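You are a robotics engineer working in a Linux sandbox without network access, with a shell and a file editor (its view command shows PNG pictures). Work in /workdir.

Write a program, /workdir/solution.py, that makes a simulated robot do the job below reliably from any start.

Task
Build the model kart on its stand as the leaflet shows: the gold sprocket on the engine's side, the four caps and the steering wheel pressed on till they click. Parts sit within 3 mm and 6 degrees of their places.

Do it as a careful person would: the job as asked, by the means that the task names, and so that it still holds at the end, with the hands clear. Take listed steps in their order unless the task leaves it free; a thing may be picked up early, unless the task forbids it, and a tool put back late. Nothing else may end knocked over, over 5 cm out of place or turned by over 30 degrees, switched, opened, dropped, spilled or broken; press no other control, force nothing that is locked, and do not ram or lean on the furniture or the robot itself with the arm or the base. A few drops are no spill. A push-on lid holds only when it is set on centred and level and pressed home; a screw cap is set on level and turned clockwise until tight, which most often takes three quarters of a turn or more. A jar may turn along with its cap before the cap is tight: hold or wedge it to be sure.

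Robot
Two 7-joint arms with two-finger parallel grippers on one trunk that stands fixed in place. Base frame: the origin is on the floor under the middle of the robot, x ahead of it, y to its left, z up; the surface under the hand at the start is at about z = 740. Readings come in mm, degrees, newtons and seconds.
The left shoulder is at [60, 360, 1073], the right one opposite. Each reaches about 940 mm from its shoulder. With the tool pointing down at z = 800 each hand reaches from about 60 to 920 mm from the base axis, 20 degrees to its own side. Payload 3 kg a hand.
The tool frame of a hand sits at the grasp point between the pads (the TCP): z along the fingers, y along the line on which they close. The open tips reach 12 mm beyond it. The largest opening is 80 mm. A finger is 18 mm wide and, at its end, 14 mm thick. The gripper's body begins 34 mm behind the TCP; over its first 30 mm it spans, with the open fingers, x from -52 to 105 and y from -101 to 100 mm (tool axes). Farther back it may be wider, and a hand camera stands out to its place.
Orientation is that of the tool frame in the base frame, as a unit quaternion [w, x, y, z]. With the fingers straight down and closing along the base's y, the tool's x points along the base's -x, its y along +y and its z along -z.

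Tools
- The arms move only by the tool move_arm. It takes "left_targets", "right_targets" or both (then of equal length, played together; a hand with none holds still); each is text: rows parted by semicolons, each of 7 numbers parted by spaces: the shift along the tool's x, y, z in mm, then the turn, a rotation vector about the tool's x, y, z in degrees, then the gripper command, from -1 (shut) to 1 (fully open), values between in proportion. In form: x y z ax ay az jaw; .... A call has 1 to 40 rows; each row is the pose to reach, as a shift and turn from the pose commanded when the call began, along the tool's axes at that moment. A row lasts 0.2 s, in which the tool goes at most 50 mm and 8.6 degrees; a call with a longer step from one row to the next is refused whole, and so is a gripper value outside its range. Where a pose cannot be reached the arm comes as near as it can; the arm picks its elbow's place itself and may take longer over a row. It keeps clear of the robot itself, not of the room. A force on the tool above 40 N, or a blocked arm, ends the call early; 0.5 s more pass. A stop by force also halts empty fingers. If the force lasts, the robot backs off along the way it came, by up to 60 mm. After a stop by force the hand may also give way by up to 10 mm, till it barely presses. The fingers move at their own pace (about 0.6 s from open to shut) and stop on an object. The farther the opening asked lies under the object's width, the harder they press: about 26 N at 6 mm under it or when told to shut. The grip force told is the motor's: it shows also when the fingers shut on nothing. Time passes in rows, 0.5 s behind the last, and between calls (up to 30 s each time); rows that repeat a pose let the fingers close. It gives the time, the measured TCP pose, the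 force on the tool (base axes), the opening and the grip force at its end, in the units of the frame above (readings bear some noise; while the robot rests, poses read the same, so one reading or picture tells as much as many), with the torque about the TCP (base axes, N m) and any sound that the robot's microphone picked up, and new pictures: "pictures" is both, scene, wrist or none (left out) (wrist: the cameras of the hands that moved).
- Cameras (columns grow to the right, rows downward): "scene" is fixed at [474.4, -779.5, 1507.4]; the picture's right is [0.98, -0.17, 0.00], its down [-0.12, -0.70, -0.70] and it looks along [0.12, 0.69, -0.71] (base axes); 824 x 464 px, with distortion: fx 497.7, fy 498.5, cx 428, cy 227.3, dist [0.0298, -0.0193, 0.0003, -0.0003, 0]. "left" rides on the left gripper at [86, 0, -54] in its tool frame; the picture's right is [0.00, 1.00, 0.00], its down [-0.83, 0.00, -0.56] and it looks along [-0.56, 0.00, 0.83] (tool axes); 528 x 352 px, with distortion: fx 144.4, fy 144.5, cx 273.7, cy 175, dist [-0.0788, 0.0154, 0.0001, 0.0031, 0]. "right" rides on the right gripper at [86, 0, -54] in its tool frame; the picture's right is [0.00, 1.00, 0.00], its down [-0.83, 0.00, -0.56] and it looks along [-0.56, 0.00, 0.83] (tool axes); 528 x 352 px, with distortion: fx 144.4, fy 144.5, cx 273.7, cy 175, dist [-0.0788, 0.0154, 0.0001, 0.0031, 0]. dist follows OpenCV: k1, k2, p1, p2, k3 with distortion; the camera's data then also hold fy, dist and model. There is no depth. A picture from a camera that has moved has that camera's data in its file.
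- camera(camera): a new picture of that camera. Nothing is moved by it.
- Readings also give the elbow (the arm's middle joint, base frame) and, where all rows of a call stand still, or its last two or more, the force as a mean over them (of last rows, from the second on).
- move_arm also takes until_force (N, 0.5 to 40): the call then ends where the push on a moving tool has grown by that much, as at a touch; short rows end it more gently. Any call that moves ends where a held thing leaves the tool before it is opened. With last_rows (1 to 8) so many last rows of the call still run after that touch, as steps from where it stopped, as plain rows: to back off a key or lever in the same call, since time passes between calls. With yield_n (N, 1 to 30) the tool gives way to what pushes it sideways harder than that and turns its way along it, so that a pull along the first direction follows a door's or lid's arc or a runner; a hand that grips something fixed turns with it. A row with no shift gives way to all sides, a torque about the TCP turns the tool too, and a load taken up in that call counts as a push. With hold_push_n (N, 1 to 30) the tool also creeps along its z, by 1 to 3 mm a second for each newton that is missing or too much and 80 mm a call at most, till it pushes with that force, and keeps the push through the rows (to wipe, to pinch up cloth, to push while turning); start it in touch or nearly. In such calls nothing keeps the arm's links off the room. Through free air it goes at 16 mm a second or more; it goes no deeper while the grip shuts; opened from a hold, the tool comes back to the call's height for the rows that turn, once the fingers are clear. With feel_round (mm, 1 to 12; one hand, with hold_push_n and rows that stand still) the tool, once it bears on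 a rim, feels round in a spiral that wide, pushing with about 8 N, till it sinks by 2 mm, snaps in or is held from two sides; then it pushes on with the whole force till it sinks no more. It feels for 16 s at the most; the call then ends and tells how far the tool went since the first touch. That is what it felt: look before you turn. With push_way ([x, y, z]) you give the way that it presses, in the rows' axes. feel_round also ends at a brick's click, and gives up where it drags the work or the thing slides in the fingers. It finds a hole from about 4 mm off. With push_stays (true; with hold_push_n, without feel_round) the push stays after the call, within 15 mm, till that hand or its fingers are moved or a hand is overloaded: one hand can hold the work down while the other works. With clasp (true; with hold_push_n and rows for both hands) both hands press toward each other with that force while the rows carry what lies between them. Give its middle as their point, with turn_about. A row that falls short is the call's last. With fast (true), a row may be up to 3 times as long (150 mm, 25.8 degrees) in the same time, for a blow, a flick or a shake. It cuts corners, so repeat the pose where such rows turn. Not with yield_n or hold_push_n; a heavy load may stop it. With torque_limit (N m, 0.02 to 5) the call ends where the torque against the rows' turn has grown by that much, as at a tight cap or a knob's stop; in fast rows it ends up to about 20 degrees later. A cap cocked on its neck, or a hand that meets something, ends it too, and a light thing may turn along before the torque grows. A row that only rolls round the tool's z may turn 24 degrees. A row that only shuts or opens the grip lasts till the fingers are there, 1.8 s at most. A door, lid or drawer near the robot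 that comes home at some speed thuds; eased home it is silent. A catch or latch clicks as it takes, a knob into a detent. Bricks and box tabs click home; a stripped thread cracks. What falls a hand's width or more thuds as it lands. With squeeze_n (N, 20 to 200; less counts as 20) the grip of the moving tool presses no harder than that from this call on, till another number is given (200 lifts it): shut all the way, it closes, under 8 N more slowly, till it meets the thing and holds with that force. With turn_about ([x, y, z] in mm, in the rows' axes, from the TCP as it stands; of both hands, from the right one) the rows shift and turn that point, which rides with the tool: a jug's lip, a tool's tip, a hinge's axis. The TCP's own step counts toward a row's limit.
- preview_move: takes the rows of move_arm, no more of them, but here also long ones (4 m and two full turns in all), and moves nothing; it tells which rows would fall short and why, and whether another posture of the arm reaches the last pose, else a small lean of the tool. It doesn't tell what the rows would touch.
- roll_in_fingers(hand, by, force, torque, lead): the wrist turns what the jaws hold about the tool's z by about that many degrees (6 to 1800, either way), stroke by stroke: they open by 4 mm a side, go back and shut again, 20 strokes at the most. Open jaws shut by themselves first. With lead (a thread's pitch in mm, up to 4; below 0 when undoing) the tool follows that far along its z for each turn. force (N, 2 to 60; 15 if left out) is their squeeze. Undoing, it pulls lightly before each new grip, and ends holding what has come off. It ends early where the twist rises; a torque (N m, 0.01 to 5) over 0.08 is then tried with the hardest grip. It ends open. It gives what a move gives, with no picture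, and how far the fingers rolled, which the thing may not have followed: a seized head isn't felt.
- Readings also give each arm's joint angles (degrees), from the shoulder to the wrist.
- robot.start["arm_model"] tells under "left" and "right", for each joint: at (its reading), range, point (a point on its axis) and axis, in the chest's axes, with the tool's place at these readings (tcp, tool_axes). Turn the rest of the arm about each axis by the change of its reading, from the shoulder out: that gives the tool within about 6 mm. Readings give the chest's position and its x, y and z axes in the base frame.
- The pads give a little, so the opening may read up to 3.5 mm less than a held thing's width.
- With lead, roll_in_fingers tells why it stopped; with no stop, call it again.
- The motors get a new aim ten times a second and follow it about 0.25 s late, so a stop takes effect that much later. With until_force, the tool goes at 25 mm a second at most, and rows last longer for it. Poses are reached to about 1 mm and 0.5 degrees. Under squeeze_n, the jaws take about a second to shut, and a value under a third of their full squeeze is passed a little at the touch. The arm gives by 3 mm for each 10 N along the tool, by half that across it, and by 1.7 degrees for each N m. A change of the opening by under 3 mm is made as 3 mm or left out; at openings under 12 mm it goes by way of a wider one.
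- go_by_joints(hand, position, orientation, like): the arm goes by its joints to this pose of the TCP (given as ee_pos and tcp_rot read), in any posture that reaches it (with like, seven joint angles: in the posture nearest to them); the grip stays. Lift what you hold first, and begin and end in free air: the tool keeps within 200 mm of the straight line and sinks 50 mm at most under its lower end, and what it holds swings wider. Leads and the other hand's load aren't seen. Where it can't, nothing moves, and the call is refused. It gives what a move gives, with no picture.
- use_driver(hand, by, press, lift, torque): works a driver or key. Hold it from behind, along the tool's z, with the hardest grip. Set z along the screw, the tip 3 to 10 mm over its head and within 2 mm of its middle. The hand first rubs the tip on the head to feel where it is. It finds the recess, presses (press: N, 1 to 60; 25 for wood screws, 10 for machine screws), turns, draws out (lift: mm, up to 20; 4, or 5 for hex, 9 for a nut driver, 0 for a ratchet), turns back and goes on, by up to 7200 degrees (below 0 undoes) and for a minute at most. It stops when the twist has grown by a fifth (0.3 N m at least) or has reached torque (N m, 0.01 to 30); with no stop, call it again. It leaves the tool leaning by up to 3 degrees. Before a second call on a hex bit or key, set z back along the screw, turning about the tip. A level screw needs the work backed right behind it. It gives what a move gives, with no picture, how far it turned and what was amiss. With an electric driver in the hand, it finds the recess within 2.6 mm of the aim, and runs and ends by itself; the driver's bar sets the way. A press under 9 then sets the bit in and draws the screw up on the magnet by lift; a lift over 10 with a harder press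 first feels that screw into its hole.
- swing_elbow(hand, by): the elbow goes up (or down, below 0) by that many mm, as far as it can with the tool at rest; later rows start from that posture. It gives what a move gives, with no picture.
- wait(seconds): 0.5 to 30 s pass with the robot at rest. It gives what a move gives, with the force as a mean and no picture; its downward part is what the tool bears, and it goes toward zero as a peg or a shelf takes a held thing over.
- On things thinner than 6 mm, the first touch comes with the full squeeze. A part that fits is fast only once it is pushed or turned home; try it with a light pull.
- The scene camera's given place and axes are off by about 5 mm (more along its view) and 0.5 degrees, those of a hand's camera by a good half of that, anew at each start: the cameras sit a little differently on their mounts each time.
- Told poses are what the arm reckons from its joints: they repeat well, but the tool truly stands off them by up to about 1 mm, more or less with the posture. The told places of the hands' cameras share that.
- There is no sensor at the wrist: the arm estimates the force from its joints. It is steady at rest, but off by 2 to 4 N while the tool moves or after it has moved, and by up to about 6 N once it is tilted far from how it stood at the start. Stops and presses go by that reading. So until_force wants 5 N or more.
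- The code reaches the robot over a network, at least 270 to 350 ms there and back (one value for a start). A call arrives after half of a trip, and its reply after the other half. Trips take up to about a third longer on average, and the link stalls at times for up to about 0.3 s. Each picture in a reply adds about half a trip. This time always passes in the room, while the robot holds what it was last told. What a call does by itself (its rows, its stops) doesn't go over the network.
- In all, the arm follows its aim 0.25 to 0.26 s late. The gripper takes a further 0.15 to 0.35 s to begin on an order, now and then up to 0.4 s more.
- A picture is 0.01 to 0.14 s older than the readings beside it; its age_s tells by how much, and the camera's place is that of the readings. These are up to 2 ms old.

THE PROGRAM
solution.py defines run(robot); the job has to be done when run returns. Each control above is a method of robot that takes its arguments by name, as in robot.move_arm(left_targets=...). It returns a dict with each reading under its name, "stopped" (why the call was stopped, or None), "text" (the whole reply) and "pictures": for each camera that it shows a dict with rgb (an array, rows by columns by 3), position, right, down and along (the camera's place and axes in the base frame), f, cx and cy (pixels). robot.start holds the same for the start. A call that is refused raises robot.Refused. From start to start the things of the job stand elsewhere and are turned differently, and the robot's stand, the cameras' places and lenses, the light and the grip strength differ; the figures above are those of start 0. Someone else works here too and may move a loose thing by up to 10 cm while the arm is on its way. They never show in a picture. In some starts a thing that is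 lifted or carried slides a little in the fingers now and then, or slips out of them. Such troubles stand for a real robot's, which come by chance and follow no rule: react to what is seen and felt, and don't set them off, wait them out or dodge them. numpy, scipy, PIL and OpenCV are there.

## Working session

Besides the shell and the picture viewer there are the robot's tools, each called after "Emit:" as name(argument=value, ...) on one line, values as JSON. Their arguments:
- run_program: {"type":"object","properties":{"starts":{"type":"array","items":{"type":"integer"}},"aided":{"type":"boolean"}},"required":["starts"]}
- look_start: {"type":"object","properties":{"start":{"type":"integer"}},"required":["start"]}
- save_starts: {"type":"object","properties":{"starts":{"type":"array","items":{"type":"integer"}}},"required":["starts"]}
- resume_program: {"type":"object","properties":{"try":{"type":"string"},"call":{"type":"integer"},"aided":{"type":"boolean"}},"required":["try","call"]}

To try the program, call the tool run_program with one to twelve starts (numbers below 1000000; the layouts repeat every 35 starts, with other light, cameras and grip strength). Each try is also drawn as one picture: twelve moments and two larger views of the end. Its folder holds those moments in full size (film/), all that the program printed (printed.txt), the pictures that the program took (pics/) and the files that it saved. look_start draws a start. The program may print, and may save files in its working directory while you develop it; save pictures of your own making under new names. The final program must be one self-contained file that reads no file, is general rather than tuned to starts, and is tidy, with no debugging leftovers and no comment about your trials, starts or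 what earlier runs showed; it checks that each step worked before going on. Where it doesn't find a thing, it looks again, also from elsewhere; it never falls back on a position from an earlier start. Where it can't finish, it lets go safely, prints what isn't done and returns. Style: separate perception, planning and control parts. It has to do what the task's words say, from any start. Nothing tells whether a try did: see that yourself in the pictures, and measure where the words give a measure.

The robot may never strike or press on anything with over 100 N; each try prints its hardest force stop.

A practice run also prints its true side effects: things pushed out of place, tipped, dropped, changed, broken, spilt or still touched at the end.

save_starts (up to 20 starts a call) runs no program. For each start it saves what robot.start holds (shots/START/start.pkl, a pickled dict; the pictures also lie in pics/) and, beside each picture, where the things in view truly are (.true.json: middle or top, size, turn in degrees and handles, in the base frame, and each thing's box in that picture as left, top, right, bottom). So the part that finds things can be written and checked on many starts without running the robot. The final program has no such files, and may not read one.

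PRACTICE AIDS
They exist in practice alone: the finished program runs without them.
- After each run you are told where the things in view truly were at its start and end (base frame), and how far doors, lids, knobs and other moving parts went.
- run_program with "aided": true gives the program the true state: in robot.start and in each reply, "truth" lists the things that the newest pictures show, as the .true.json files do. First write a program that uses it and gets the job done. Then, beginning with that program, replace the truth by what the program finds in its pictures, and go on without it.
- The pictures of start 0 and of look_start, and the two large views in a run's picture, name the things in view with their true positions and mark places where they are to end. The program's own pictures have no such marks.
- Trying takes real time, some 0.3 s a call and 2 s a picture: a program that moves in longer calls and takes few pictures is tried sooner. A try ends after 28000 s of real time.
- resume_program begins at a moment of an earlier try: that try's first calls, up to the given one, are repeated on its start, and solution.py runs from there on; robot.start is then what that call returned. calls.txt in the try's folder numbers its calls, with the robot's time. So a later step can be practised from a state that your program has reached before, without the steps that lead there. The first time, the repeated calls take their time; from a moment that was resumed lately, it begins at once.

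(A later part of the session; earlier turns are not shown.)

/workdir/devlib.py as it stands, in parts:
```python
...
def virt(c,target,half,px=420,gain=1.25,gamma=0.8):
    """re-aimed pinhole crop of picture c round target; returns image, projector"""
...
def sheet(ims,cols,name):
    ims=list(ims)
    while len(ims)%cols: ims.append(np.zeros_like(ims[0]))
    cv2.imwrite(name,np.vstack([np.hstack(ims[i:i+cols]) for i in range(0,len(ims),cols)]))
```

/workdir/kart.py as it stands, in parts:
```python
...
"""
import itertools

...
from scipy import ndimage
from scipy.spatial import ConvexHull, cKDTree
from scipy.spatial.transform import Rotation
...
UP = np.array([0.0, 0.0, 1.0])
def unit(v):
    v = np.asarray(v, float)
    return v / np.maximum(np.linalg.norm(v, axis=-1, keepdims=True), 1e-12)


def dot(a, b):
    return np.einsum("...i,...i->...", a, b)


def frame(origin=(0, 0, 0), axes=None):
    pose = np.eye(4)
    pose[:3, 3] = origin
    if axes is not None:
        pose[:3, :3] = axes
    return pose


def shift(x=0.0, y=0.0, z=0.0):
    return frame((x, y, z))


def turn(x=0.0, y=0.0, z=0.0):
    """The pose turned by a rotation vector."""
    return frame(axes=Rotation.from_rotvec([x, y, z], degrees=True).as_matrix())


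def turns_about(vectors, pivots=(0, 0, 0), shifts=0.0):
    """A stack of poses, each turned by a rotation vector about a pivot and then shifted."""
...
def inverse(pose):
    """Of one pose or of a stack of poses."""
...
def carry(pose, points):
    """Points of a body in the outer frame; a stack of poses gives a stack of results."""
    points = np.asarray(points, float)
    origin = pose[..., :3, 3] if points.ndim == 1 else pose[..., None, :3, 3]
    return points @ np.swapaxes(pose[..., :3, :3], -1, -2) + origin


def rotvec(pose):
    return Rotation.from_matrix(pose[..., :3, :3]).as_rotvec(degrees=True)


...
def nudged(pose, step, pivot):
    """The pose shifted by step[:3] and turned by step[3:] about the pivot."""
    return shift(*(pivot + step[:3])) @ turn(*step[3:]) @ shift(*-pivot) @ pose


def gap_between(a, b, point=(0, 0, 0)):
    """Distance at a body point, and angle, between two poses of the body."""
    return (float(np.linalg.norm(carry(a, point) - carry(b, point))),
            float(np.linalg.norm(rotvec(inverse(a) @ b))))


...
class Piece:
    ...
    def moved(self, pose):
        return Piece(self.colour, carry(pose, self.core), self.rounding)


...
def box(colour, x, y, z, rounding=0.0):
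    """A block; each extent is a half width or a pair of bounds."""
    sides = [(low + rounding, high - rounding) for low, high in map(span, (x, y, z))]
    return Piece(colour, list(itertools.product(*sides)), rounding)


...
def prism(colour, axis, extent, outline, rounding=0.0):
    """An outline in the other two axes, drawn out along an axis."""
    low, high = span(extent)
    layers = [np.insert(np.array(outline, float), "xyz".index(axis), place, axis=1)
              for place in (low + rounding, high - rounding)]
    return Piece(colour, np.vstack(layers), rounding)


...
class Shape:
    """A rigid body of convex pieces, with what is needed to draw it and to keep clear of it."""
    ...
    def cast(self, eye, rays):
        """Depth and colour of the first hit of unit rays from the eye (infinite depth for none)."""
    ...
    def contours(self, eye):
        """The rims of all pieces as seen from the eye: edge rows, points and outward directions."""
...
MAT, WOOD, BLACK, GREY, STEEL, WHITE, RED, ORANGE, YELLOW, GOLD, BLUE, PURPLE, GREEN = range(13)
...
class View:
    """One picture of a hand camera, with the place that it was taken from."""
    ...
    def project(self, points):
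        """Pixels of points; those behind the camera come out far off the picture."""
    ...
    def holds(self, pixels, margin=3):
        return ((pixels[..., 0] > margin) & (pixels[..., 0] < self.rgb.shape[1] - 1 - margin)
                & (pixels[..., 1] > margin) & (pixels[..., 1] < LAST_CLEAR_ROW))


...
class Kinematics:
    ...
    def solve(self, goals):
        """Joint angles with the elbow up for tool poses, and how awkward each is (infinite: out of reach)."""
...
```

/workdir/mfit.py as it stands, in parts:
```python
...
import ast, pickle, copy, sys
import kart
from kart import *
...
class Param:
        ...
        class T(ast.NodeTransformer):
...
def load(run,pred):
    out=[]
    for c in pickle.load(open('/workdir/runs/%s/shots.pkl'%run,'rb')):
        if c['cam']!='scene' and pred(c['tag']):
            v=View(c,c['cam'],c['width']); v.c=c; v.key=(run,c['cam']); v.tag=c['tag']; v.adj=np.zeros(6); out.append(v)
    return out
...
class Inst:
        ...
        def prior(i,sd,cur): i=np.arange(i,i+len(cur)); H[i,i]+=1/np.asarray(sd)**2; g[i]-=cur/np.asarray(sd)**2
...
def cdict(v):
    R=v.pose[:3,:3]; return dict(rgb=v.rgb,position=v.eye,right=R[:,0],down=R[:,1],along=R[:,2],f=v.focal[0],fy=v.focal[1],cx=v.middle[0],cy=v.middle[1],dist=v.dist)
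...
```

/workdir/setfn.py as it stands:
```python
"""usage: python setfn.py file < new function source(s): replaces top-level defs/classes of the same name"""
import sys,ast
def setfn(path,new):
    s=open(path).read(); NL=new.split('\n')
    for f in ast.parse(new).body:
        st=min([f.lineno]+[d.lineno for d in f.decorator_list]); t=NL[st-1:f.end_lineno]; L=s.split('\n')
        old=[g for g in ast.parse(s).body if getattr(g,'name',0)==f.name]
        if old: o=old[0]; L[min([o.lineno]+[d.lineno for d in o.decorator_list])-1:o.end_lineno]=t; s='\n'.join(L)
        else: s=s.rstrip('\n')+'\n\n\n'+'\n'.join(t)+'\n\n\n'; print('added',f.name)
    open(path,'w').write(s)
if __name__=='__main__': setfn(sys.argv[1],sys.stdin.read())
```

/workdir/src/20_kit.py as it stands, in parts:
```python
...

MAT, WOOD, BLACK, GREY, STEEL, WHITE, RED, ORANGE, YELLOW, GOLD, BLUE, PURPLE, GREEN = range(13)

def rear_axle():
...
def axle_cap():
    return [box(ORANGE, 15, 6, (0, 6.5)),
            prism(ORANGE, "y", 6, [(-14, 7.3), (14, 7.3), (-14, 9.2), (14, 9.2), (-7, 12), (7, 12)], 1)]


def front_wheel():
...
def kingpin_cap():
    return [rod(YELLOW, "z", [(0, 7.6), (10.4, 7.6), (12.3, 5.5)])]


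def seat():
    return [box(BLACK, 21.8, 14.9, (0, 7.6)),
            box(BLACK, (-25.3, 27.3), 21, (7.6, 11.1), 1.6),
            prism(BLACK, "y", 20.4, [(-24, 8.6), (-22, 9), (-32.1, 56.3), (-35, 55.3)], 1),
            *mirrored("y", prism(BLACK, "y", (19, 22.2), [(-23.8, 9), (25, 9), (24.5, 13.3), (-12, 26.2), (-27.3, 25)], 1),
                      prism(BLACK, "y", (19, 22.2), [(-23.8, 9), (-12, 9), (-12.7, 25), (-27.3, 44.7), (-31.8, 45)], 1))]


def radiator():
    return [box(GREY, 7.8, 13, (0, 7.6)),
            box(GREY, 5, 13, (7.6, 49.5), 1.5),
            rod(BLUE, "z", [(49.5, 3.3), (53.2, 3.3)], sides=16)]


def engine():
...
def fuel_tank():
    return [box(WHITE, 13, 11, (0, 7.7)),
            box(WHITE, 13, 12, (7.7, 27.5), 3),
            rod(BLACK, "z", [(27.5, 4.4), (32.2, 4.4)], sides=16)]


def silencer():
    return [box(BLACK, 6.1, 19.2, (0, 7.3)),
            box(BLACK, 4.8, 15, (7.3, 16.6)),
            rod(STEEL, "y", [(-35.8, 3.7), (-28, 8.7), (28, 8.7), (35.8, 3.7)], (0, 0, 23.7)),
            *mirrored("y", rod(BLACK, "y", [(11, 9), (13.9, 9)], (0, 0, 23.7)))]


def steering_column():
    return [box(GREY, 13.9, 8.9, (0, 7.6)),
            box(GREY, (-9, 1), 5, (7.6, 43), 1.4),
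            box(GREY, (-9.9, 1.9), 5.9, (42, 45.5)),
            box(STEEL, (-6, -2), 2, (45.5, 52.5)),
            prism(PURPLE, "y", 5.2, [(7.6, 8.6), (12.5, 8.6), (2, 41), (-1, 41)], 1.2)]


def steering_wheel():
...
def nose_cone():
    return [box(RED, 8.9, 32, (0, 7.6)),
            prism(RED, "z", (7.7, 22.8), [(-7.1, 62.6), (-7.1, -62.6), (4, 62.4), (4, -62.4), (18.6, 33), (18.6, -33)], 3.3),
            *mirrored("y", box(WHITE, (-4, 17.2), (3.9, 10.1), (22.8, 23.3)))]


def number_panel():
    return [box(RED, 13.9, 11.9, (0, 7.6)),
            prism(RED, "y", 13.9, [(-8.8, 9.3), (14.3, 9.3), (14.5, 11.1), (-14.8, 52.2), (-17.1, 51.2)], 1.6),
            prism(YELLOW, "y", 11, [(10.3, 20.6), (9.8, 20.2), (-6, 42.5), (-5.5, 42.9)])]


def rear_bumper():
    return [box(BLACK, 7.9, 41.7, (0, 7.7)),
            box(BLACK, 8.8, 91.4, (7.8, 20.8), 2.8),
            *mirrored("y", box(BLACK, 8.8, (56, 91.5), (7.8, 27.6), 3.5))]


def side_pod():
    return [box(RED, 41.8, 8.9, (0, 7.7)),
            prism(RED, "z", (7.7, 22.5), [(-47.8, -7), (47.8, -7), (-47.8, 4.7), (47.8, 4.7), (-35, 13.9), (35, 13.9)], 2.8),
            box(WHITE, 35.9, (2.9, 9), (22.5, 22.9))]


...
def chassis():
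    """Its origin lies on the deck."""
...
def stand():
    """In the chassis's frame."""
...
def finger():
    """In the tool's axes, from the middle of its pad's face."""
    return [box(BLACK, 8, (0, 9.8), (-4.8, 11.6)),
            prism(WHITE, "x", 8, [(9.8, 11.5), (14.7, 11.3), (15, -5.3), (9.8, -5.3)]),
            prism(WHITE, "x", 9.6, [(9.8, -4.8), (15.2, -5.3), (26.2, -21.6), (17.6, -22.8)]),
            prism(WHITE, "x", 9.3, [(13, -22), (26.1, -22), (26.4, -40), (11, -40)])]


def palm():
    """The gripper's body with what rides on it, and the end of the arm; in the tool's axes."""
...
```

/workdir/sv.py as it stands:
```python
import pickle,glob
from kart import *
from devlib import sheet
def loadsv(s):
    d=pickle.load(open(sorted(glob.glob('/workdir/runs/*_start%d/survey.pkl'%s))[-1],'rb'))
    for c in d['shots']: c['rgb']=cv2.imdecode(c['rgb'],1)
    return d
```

View /workdir/v/a.png

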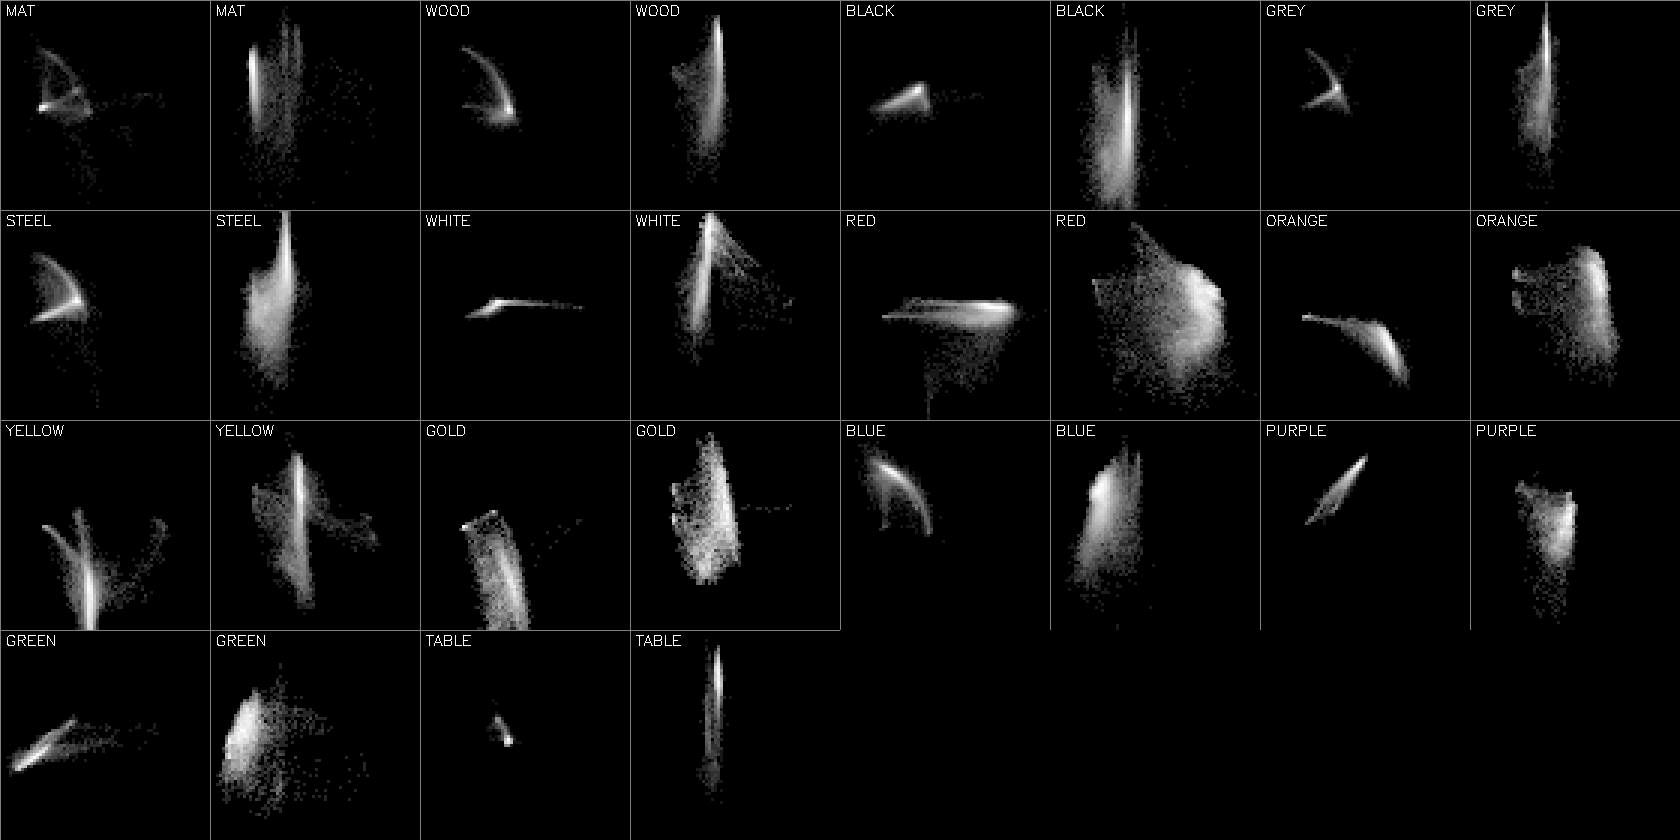

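```bash
cd /workdir; export OMP_NUM_THREADS=1 OPENBLAS_NUM_THREADS=1; cat > colour_fit.py <<'E'
from sv import *
import sys
O=pickle.load(open(sys.argv[1],'rb'))
N='MAT WOOD BLACK GREY STEEL WHITE RED ORANGE YELLOW GOLD BLUE PURPLE GREEN'.split()
px=np.vstack([o['px']/o['mat']*np.array([70,112,87]) for o in O]); lb=np.concatenate([o['lb'] for o in O]); lb[lb==13]=1
L=np.log(px+10); F=np.c_[L.mean(1),L[:,0]-L[:,1],L[:,2]-L[:,1]]
for k in range(13):
    f=F[lb==k]; K=3 if k in(4,) else 2
    if k==0: f=f[f[:,1]<-.28]
    q=np.percentile(f[:,0],np.linspace(0,100,K+1)); mu=np.array([np.median(f[(f[:,0]>=q[i])&(f[:,0]<=q[i+1])],0) for i in range(K)]); sd=np.tile([.25,.08,.08],(K,1)); w=np.ones(K)/K
    for it in range(60):
        p=w*np.exp(-.5*(((f[:,None]-mu)/sd)**2).sum(2))/sd.prod(1)/15.75; r=p/(p.sum(1,keepdims=True)+.15); n=r.sum(0)
        mu=(r.T@f)/n[:,None]; sd=np.sqrt((r[:,:,None]*(f[:,None]-mu)**2).sum(0)/n[:,None]+np.array([.1,.02,.02])**2); w=n/n.sum()
    print('    %s: ['%N[k]+', '.join('(%.1f, %.2f, %.2f, %.2f, %.2f, %.2f, %.2f)'%(w[i],*mu[i],*sd[i]) for i in range(K))+'],', '#',round(n.sum()/len(f),2))
E
python colour_fit.py colours.pkl; cat > t.py <<'E'
from sv import *
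for s in range(35,47):
    d=loadsv(s); T={}
    for tr in d['truth']:
        for t in tr: T[t['name']]=t
    print(s,np.round(d['mat']),[(n[-5:],np.round(T[n]['centre']).astype(int).tolist(),round(T[n]['yaw']))+((np.round(T[n]['size']).astype(int).tolist(),) if s==42 else ()) for n in ('kart kit board','kart chassis','model kart leaflet','orange club t-shirt') if n in T])
E
python t.py
```

```text
    MAT: [(0.1, 4.21, -0.38, -0.21, 0.22, 0.04, 0.03), (0.9, 4.57, -0.43, -0.23, 0.19, 0.03, 0.02)], # 0.98
    WOOD: [(0.1, 4.30, 0.14, -0.22, 0.36, 0.05, 0.11), (0.9, 4.94, 0.18, -0.27, 0.21, 0.03, 0.03)], # 0.93
    BLACK: [(0.2, 3.43, -0.15, -0.13, 0.38, 0.10, 0.05), (0.8, 3.82, 0.03, -0.01, 0.34, 0.04, 0.03)], # 0.93
    GREY: [(0.2, 4.10, -0.04, -0.06, 0.26, 0.07, 0.04), (0.8, 4.88, 0.02, 0.02, 0.23, 0.02, 0.03)], # 0.95
    STEEL: [(0.3, 4.14, -0.30, -0.18, 0.26, 0.09, 0.05), (0.2, 4.37, -0.07, -0.01, 0.31, 0.07, 0.12), (0.5, 4.85, 0.02, -0.01, 0.32, 0.04, 0.04)], # 0.91
    WHITE: [(0.3, 4.49, -0.05, -0.10, 0.25, 0.05, 0.04), (0.7, 5.20, 0.06, -0.04, 0.22, 0.05, 0.03)], # 0.94
    RED: [(0.2, 3.84, 0.94, -0.24, 0.24, 0.19, 0.06), (0.8, 4.38, 1.02, -0.10, 0.22, 0.13, 0.04)], # 0.87
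    ORANGE: [(0.5, 4.39, 0.74, -0.67, 0.31, 0.05, 0.09), (0.5, 4.66, 0.65, -0.48, 0.21, 0.06, 0.07)], # 0.84
    YELLOW: [(0.6, 4.36, 0.20, -1.37, 0.33, 0.04, 0.24), (0.4, 4.71, 0.19, -1.04, 0.21, 0.04, 0.15)], # 0.79
    GOLD: [(0.4, 3.76, 0.10, -1.22, 0.25, 0.16, 0.27), (0.6, 4.44, 0.21, -0.93, 0.31, 0.08, 0.21)], # 0.73
    BLUE: [(0.7, 4.47, -0.34, 0.52, 0.24, 0.06, 0.04), (0.3, 4.50, -0.22, 0.43, 0.26, 0.06, 0.05)], # 0.86
    PURPLE: [(0.4, 3.98, 0.17, 0.42, 0.24, 0.07, 0.08), (0.6, 4.16, 0.31, 0.59, 0.20, 0.04, 0.05)], # 0.86
    GREEN: [(0.4, 3.98, -0.65, -0.56, 0.24, 0.07, 0.05), (0.6, 4.21, -0.47, -0.44, 0.25, 0.07, 0.06)], # 0.86
35 [700.  30.] []
36 [650. 105.] []
37 [695.  35.] []
38 [600. -40.] []
39 [745. -70.] []Traceback (most recent call last):
  File "/workdir/t.py", line 6, in <module>
    print(s,np.round(d['mat']),[(n[-5:],np.round(T[n]['centre']).astype(int).tolist(),round(T[n]['yaw']))+((np.round(T[n]['size']).astype(int).tolist(),) if s==42 else ()) for n in ('kart kit board','kart chassis','model kart leaflet','orange club t-shirt') if n in T])
                                                                                            ~~~~^^^^^^^
KeyError: 'yaw'
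```

```bash
cd /workdir; export OMP_NUM_THREADS=1 OPENBLAS_NUM_THREADS=1; cat > t.py <<'E'
from sv import *
seen=set()
for s in range(35,47):
    d=loadsv(s); T={}
    for tr in d['truth']:
        for t in tr: T[t['name']]=t
    for n in ('kart kit board','kart chassis','model kart leaflet','orange club t-shirt'):
        if n in T: print(s,np.round(d['mat']),{k:v for k,v in T[n].items() if k in('name','centre','top','size','yaw','tilt')})
ims=[loadsv(s)['scene']['rgb'][:,150:,::-1] for s in (37,39,44,46)]
sheet(ims,2,'v/a.png')
E
python t.py
```

```text
40 [645. -65.] {'name': 'kart kit board', 'centre': [645.0, -70.0, 757.0], 'size': [840.0, 330.0, 34.0], 'yaw': -90.0, 'tilt': 0}
40 [645. -65.] {'name': 'kart chassis', 'centre': [645.0, -59.0, 778.0], 'size': [268.0, 156.0, 29.0], 'yaw': -90.0, 'tilt': 0}
40 [645. -65.] {'name': 'orange club t-shirt', 'centre': [815.0, -684.0, 773.0]}
41 [640. -25.] {'name': 'kart kit board', 'centre': [645.0, -20.0, 757.0], 'size': [840.0, 330.0, 34.0], 'yaw': -90.0, 'tilt': 0}
41 [640. -25.] {'name': 'kart chassis', 'centre': [645.0, -9.0, 778.0], 'size': [268.0, 156.0, 29.0], 'yaw': -90.0, 'tilt': 0}
41 [640. -25.] {'name': 'model kart leaflet', 'centre': [984.0, 88.0, 873.0], 'size': [420.0, 193.0, 265.0], 'yaw': -84.0, 'tilt': 0}
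41 [640. -25.] {'name': 'orange club t-shirt', 'centre': [815.0, -634.0, 773.0]}
42 [650. -15.] {'name': 'kart kit board', 'centre': [645.0, -20.0, 757.0], 'size': [840.0, 330.0, 34.0], 'yaw': -90.0, 'tilt': 0}
42 [650. -15.] {'name': 'kart chassis', 'centre': [645.0, -9.0, 778.0], 'size': [268.0, 156.0, 29.0], 'yaw': -90.0, 'tilt': 0}
42 [650. -15.] {'name': 'model kart leaflet', 'centre': [964.0, -98.0, 873.0], 'size': [420.0, 193.0, 265.0], 'yaw': -89.0, 'tilt': 0}
42 [650. -15.] {'name': 'orange club t-shirt', 'centre': [815.0, -634.0, 773.0]}
```

View /workdir/v/a.png

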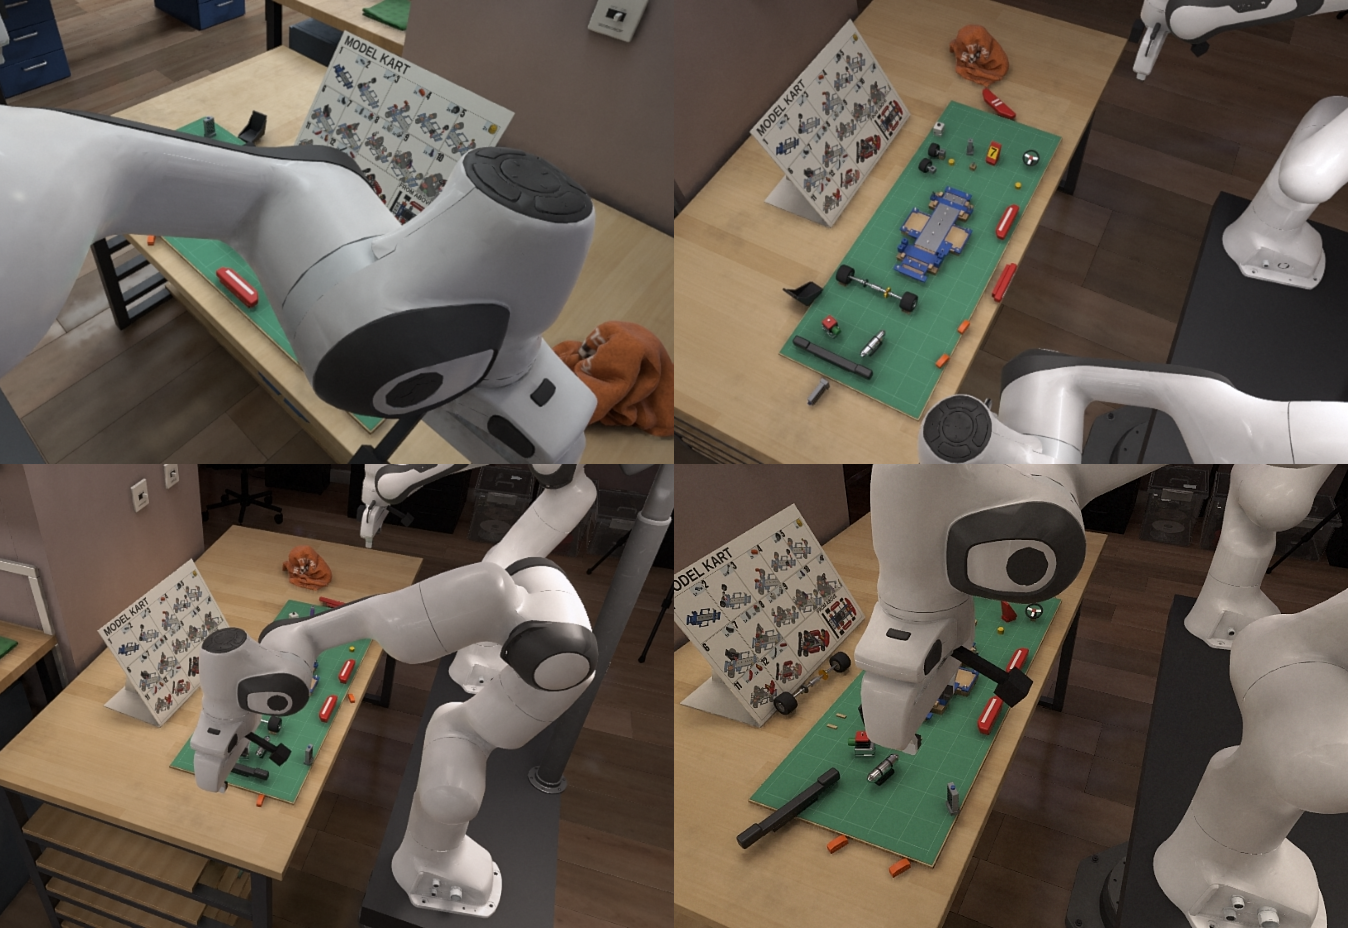

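```bash
cd /workdir; export OMP_NUM_THREADS=1 OPENBLAS_NUM_THREADS=1; cat > t.py <<'E'
from sv import *
from mfit import overlay,cdict,virt
O={(o['s'],o['h']):o for o in pickle.load(open('colours.pkl','rb'))}
ims=[]
for s,C,pts in ((46,(594.4,84),[(-201,48.6),(219,5),(219,92)]),(42,(644.4,-16),[(219,5),(299,-123)])):
    d=loadsv(s); V=[View(c,c['cam'],c['width']) for c in d['shots']]; W=shift(*C,767)@turn(z=-90)
    for v in V: m=O[s,v.hand]['m']; v.pose=v.told@frame(m[:3])@turn(*m[3:])
    if s==46: print([ (lambda p:np.round(np.median(p[(p[:,1]>1.2*p[:,0])&(p[:,1]>1.1*p[:,2])&(p[:,1]>55)]/p[(p[:,1]>1.2*p[:,0])&(p[:,1]>1.1*p[:,2])&(p[:,1]>55)][:,1:2],0)[[0,2]],2).tolist())(v.smooth[:270].reshape(-1,3).astype(float)) for v in V])
    for p in pts:
        P=carry(W,[*p,-10]); ok=[v for v in V if v.holds(v.project(P),15)]; ok.sort(key=lambda v:np.linalg.norm(v.eye-P))
        for v in (ok[0],ok[2],ok[5]):
            im,pr=virt(cdict(v),P,42,300)
            for dx in (-20,-10,0,10,20):
                for dy in range(-30,31,10):
                    u=pr(carry(W,[p[0]+dx,p[1]+dy,-17]))[0]; cv2.circle(im,(int(u[0]),int(u[1])),1,(0,0,255) if dx else (255,0,0),-1)
            for z in (10,20,30): u=pr(carry(W,[*p,z-17]))[0]; cv2.circle(im,(int(u[0]),int(u[1])),2,(0,255,255),-1)
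            ims.append(im)
sheet(ims,5,'v/a.png')
E
python t.py
```

```text
[[0.62, 0.74], [0.63, 0.75], [0.63, 0.75], [0.62, 0.74], [0.62, 0.74], [0.62, 0.74], [0.62, 0.75], [0.62, 0.74], [0.62, 0.74], [0.62, 0.74], [0.62, 0.74], [0.63, 0.75], [0.62, 0.74], [0.62, 0.75], [0.62, 0.74], [0.62, 0.76], [0.62, 0.76], [0.63, 0.76], [0.62, 0.76], [0.61, 0.75], [0.62, 0.76], [0.62, 0.76], [0.61, 0.76], [0.62, 0.76]]Traceback (most recent call last):
  File "/workdir/t.py", line 11, in <module>
    for v in (ok[0],ok[2],ok[5]):
                          ~~^^^
IndexError: list index out of range
```

View /workdir/v/a.png

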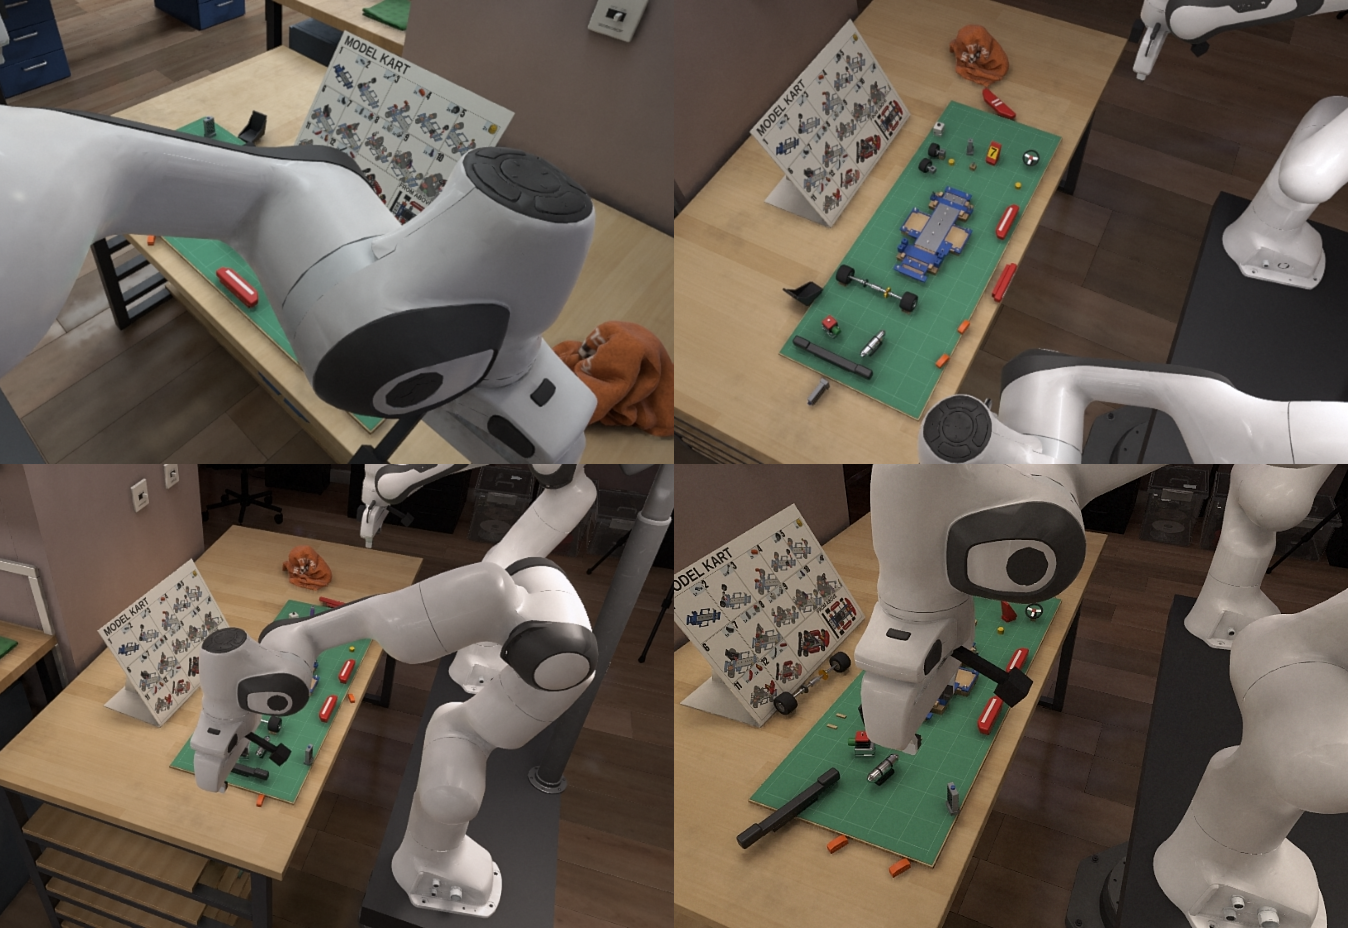

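```bash
cd /workdir; export OMP_NUM_THREADS=1 OPENBLAS_NUM_THREADS=1; sed -i 's/(ok\[0\],ok\[2\],ok\[5\])/(ok[0],ok[2],ok[min(5,len(ok)-1)])/; /if s==46: print/d' t.py; python t.py && echo ok
```

```text
ok
```

View /workdir/v/a.png

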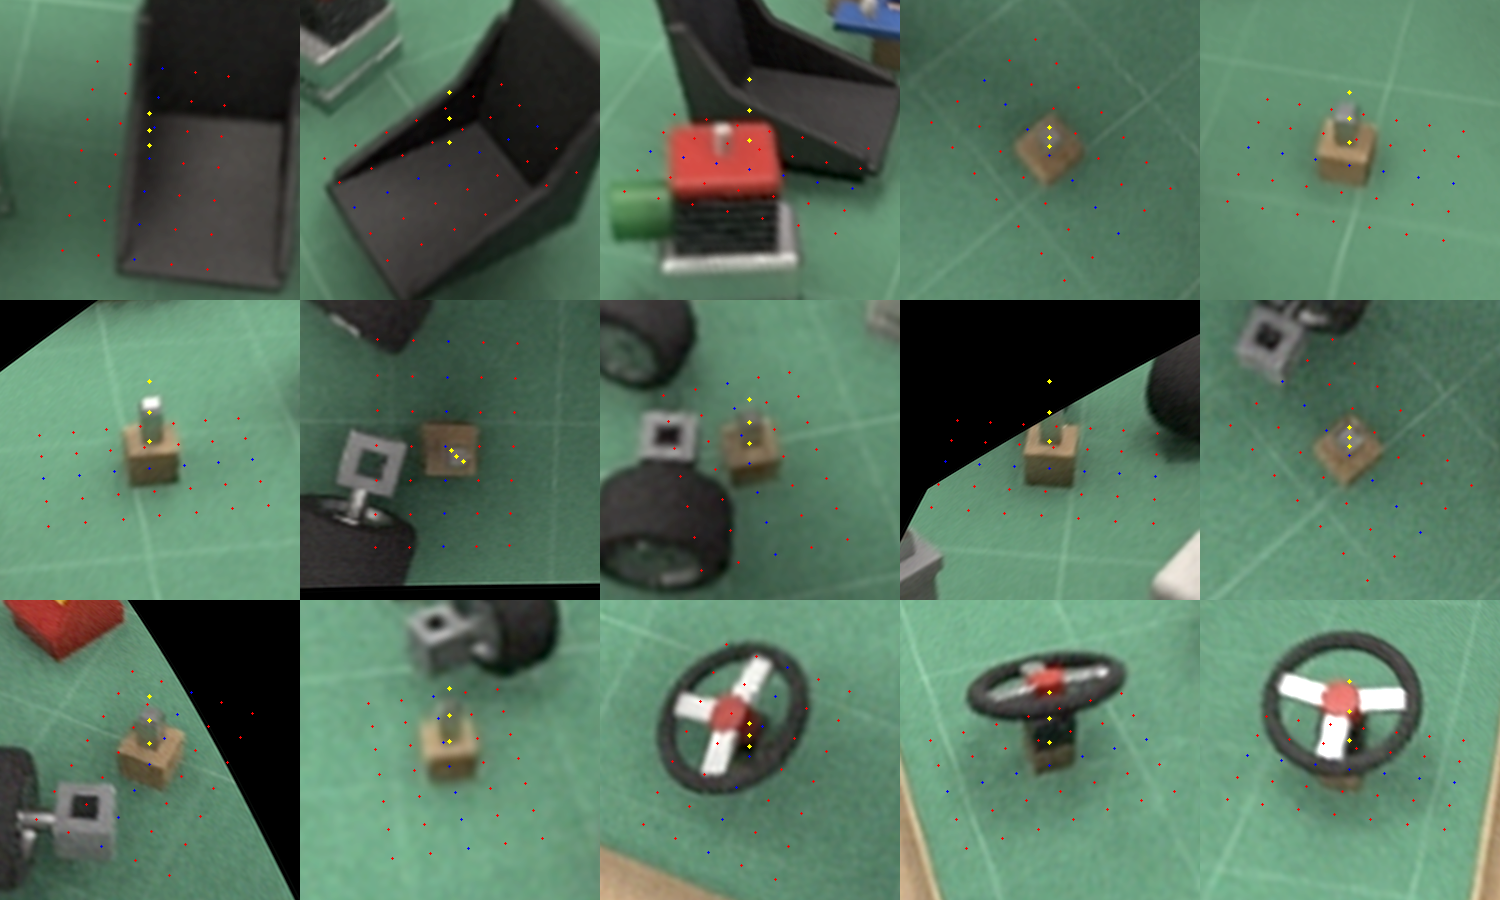

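```bash
cd /workdir; export OMP_NUM_THREADS=1 OPENBLAS_NUM_THREADS=1
sed -i 's/^MAT, WOOD, BLACK, GREY, STEEL, WHITE, RED, ORANGE, YELLOW, GOLD, BLUE, PURPLE, GREEN = range(13)/MAT, WOOD, BLACK, GREY, STEEL, WHITE, RED, ORANGE, YELLOW, GOLD, BLUE, PURPLE, GREEN, PAPER = range(14)/' src/20_kit.py
python setfn.py src/20_kit.py <<'E'
def holders():
    """What stands on the kit's board besides the stand; in the chassis's frame."""
    posts = [(219, 5.5, 7, 12), (219, 92, 7, 12), (299, -123, 6, 10)]
    return [*(box(WOOD, half, half, (0, high)).moved(shift(x, y, -17)) for x, y, half, high in posts),
            *(box(STEEL, half - 4, half - 4, (high, 2 * high - 1)).moved(shift(x, y, -17)) for x, y, half, high in posts),
            *(box(WOOD, 2.5, 10, (0, 4)).moved(shift(x, y, -17)) for x in (-214, -188) for y in (-32, 129))]


def leaflet():
    """Its origin lies under the middle of its front edge; it leans back along x."""
    return [prism(PAPER, "y", 210, [(0, 0), (4, 0), (138, 264), (134, 265)])]
E
cat > src/25_parts.py <<'E'
class Kind:
    """A kind of part: its shape, the turns that leave it the same, and its places on the chassis."""

    def __init__(self, name, pieces, places, symmetries=(), clicks=False, raised=0.0):
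        self.name, self.pieces, self.places = name, pieces, places
        self.symmetries = np.array([np.eye(4), *symmetries])
        self.clicks, self.raised = clicks, raised

    @functools.cached_property
    def shape(self):
        return Shape(self.pieces)

    def nearest_twin(self, pose, other):
        """Among the poses that look like this one, the one that is turned least from the other."""
        twins = pose @ self.symmetries
        return twins[np.argmax(np.einsum("nij,ij->n", twins[:, :3, :3], other[:3, :3]))]

    def gap(self, pose, other):
        return gap_between(self.nearest_twin(pose, other), other, self.shape.centre)


HALF_TURN = [turn(z=180)]
AXLE = Kind("rear axle", rear_axle(), [shift(-81, 0, 13)], [turn(y=angle) for angle in range(3, 360, 3)])
AXLE_CAP = Kind("axle cap", axle_cap(), [shift(-81, 46, 17.2), shift(-81, -46, 17.2)], HALF_TURN, clicks=True)
WHEEL = Kind("front wheel", front_wheel(), [shift(80, 48, 3.9), shift(80, -48, 3.9) @ turn(z=180)],
             [shift(z=14) @ turn(y=180)])
KINGPIN_CAP = Kind("kingpin cap", kingpin_cap(), [shift(80, 48, 18), shift(80, -48, 18)],
                   [turn(z=angle) for angle in range(3, 360, 3)], clicks=True)
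SEAT = Kind("seat", seat(), [shift(-31, 0)])
RADIATOR = Kind("radiator", radiator(), [shift(-34, 41)], HALF_TURN)
ENGINE = Kind("engine", engine(), [shift(-40, -40)])
TANK = Kind("fuel tank", fuel_tank(), [shift(53, 0)], HALF_TURN)
SILENCER = Kind("silencer", silencer(), [shift(-110, 0)], HALF_TURN)
COLUMN = Kind("steering column", steering_column(), [shift(20, 0)])
STEERING_WHEEL = Kind("steering wheel", steering_wheel(), [shift(16, 0, 45.5)], clicks=True, raised=10)
NOSE = Kind("nose cone", nose_cone(), [shift(119, 0)])
PANEL = Kind("number panel", number_panel(), [shift(88, 0)])
BUMPER = Kind("rear bumper", rear_bumper(), [shift(-134, 0)], HALF_TURN)
POD = Kind("side pod", side_pod(), [shift(-3, 70), shift(-3, -70) @ turn(z=180)])
BUILD_ORDER = [AXLE, AXLE_CAP, WHEEL, KINGPIN_CAP, SEAT, RADIATOR, ENGINE, TANK, SILENCER,
               COLUMN, STEERING_WHEEL, NOSE, PANEL, BUMPER, POD]
SEARCH_ORDER = [AXLE, BUMPER, NOSE, POD, PANEL, SEAT, ENGINE, TANK, WHEEL, STEERING_WHEEL,
                COLUMN, SILENCER, RADIATOR, KINGPIN_CAP, AXLE_CAP]

CHASSIS = Kind("chassis", chassis() + stand(), [])
LEAFLET = Kind("leaflet", leaflet(), [])
HOLDERS, FINGER, PALM = Shape(holders()), Shape(finger()), Shape(palm(), skin_step=5)
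BOARD_MIDDLE, BOARD_HALF = np.array([4.0, 0.0]), np.array([420.0, 165.0])
DECK_OVER_MAT, MAT_OVER_TABLE, TABLE_GUESS = 17.0, 10.0, 740.0


def fingers(tool, opening):
    """Both fingers as (shape, pose) bodies."""
    return [(FINGER, tool @ turn(z=angle) @ shift(y=opening / 2)) for angle in (0, 180)]


class Ground:
    """The table with the kit's board on it."""

    def __init__(self, chassis_pose):
        yaw = np.degrees(np.arctan2(chassis_pose[1, 0], chassis_pose[0, 0]))
        self.pose = shift(*chassis_pose[:3, 3]) @ turn(z=yaw)
        self.mat = chassis_pose[2, 3] - DECK_OVER_MAT
        self.table = self.mat - MAT_OVER_TABLE

    def beyond_edge(self, points):
        """How far points lie outside the board's rim (below zero: inside it)."""
        local = (points[..., :2] - self.pose[:2, 3]) @ self.pose[:2, :2]
        return np.max(np.abs(local - BOARD_MIDDLE) - BOARD_HALF, axis=-1)

    def height(self, points):
        return np.where(self.beyond_edge(points) < 0, self.mat, self.table)

    def clearance(self, points):
        """Distance of points from the ground (below zero: sunk into it)."""
        return np.minimum(points[..., 2] - self.table, np.maximum(points[..., 2] - self.mat, self.beyond_edge(points)))


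E
sed -i 's/^import itertools/import functools\nimport itertools/' src/10_geometry.py
cat > src/30_views.py <<'E'
# ======================================================================================
# Perception: colours and pictures
# ======================================================================================

# Each paint is a mix of clouds: share, middle and spread in (lightness, redness, blueness).
PAINTS = {
    MAT: [(0.1, 4.21, -0.38, -0.21, 0.22, 0.04, 0.03), (0.9, 4.57, -0.43, -0.23, 0.19, 0.03, 0.02)],
    WOOD: [(0.1, 4.30, 0.14, -0.22, 0.36, 0.05, 0.11), (0.9, 4.94, 0.18, -0.27, 0.21, 0.03, 0.03)],
    BLACK: [(0.2, 3.43, -0.15, -0.13, 0.38, 0.10, 0.05), (0.8, 3.82, 0.03, -0.01, 0.34, 0.04, 0.03)],
    GREY: [(0.3, 4.10, -0.04, -0.06, 0.26, 0.07, 0.04), (0.7, 4.80, 0.02, 0.02, 0.26, 0.03, 0.03)],
    STEEL: [(0.3, 4.14, -0.30, -0.18, 0.26, 0.09, 0.05), (0.2, 4.37, -0.07, -0.01, 0.31, 0.07, 0.12),
            (0.5, 4.85, 0.02, -0.01, 0.32, 0.04, 0.04)],
    WHITE: [(0.3, 4.49, -0.05, -0.10, 0.25, 0.05, 0.04), (0.7, 5.20, 0.06, -0.04, 0.22, 0.05, 0.03)],
    RED: [(0.2, 3.84, 0.94, -0.24, 0.24, 0.19, 0.06), (0.8, 4.38, 1.02, -0.10, 0.22, 0.13, 0.04)],
    ORANGE: [(0.5, 4.39, 0.74, -0.67, 0.31, 0.05, 0.09), (0.5, 4.66, 0.65, -0.48, 0.21, 0.06, 0.07)],
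    YELLOW: [(0.6, 4.36, 0.20, -1.37, 0.33, 0.04, 0.24), (0.4, 4.71, 0.19, -1.04, 0.21, 0.04, 0.15)],
    GOLD: [(0.4, 3.76, 0.10, -1.22, 0.25, 0.16, 0.27), (0.6, 4.44, 0.21, -0.93, 0.31, 0.08, 0.21)],
    BLUE: [(0.7, 4.47, -0.34, 0.52, 0.24, 0.06, 0.04), (0.3, 4.50, -0.22, 0.43, 0.26, 0.06, 0.05)],
    PURPLE: [(0.4, 3.98, 0.17, 0.42, 0.24, 0.07, 0.08), (0.6, 4.16, 0.31, 0.59, 0.20, 0.04, 0.05)],
    GREEN: [(0.4, 3.98, -0.65, -0.56, 0.24, 0.07, 0.05), (0.6, 4.21, -0.47, -0.44, 0.25, 0.07, 0.06)],
    PAPER: [(0.7, 4.95, 0.06, -0.08, 0.25, 0.03, 0.03), (0.3, 4.50, 0.08, -0.07, 0.40, 0.10, 0.06)],
}
MAT_RGB = np.array([70.0, 112.0, 87.0])
TONE_LOW, TONE_STEP, TONE_BINS = np.array([2.4, -1.0, -1.9]), np.array([0.14, 0.035, 0.035]), (25, 72, 80)
UNSEEN = int(np.prod(TONE_BINS))
CAMERA_IN_TOOL = frame((86, 0, -54)) @ turn(y=-34.2) @ turn(z=90)
LAST_CLEAR_ROW = 272
FLAT_SIZE, FLAT_FOCAL, FLAT_MIDDLE = (880, 450), 200.0, np.array([440.0, 290.0])


def tones_of(rgb):
    """The bin of each white-balanced colour."""
    logs = np.log(rgb + 10)
    features = np.stack([logs.mean(-1), logs[..., 0] - logs[..., 1], logs[..., 2] - logs[..., 1]], axis=-1)
    bins = np.clip(np.rint((features - TONE_LOW) / TONE_STEP), 0, np.array(TONE_BINS) - 1).astype(np.int32)
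    return (bins[..., 0] * TONE_BINS[1] + bins[..., 1]) * TONE_BINS[2] + bins[..., 2]


def tone_votes():
    """How much each tone speaks for each paint: from -1 to 1, and 0 where nothing is seen."""
    features = TONE_LOW + TONE_STEP * np.indices(TONE_BINS).reshape(3, -1).T
    chances = np.zeros((len(PAINTS), UNSEEN))
    for paint, clouds in PAINTS.items():
        for share, *cloud in clouds:
            spread = np.array(cloud[3:]) * 1.15
            off = (((features - cloud[:3]) / spread) ** 2).sum(1)
            chances[paint] += share * (1 + off / 9) ** -6 / spread.prod()
    shares = np.array([1.0 if paint in (MAT, WOOD) else 0.1 for paint in PAINTS])
    rest = shares @ chances - shares[:, None] * chances + 0.6
    return np.pad((chances - rest) / (chances + rest), ((0, 0), (0, 1))).astype(np.float32)


VOTES = tone_votes()


def greenish(rgb):
    return (rgb[..., 1] > 1.2 * rgb[..., 0]) & (rgb[..., 1] > 1.1 * rgb[..., 2]) & (rgb[..., 1] > 55)


class Lens:
    """Turns points in a camera's axes into pixels."""

    def __init__(self, picture):
        self.focal = np.array([picture["f"], picture.get("fy", picture["f"])])
        self.middle = np.array([picture["cx"], picture["cy"]])
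        self.dist = np.array(picture.get("dist", np.zeros(5)), float)

    def project(self, local):
        """Points behind the camera come out far off the picture."""
        depth = np.maximum(local[..., 2], 1e-2)
        x, y = np.clip(local[..., 0] / depth, -4, 4), np.clip(local[..., 1] / depth, -4, 4)
        k1, k2, p1, p2, k3 = self.dist
        r2 = x * x + y * y
        gain = 1 + r2 * (k1 + r2 * (k2 + r2 * k3))
        bent = np.stack([x * gain + 2 * p1 * x * y + p2 * (r2 + 2 * x * x),
                         y * gain + 2 * p2 * x * y + p1 * (r2 + 2 * y * y)], axis=-1)
        return bent * self.focal + self.middle


def camera_pose(picture):
    axes = np.c_[picture["right"], picture["down"], picture["along"]]
    return frame(picture["position"], Rotation.from_matrix(axes).as_matrix())


class Camera(Lens):
    """A hand camera: its lens, its white balance, and how it sits off its told place."""

    def __init__(self, pictures):
        super().__init__(pictures[0])
        colours = np.array([cv2.blur(picture["rgb"], (3, 3))[:LAST_CLEAR_ROW:3, ::3] for picture in pictures], float)
        self.gain = (MAT_RGB / np.median(colours[greenish(colours)], axis=0)).astype(np.float32)
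        self.last_column = pictures[0]["rgb"].shape[1] - 1
        self.offset = np.zeros(6)
        flat = (np.stack(np.meshgrid(*map(np.arange, FLAT_SIZE)), axis=-1) - FLAT_MIDDLE) / FLAT_FOCAL
        self.sources = self.project(np.dstack([flat, np.ones(flat.shape[:2])])).astype(np.float32)

    @property
    def mount(self):
        return frame(self.offset[:3]) @ turn(*self.offset[3:])

    def holds(self, pixels, margin=3):
        return ((pixels[..., 0] > margin) & (pixels[..., 0] < self.last_column - margin)
                & (pixels[..., 1] > margin) & (pixels[..., 1] < LAST_CLEAR_ROW))


def sample(image, pixels):
    """Bilinear samples of an image at a two-dimensional array of pixels."""
    pixels = pixels.astype(np.float32)
    return cv2.remap(image, pixels[..., 0], pixels[..., 1], cv2.INTER_LINEAR, borderMode=cv2.BORDER_REPLICATE)


class View:
    """One picture of a hand camera, with the place that it was taken from."""

    def __init__(self, camera, picture, opening):
        self.camera, self.told = camera, camera_pose(picture)
        self.tool = self.told @ inverse(CAMERA_IN_TOOL)
        self.fingers = fingers(self.tool, opening)
        self.image = cv2.GaussianBlur(picture["rgb"].astype(np.float32), (0, 0), 0.6) * camera.gain
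        self.remount()

    def remount(self):
        self.pose = self.told @ self.camera.mount
        self.eye = self.pose[:3, 3]
        lens = np.c_[np.diag([FLAT_FOCAL, FLAT_FOCAL, 0])[:, :2], [*FLAT_MIDDLE, 1]]
        self.flat = lens @ inverse(self.pose)[:3]

    def project(self, points):
        return self.camera.project((points - self.eye) @ self.pose[:3, :3])

    def flat_tones(self):
        """The tones of the picture with its distortion taken out, and with the fingers blanked."""
        tones = tones_of(sample(self.image, self.camera.sources))
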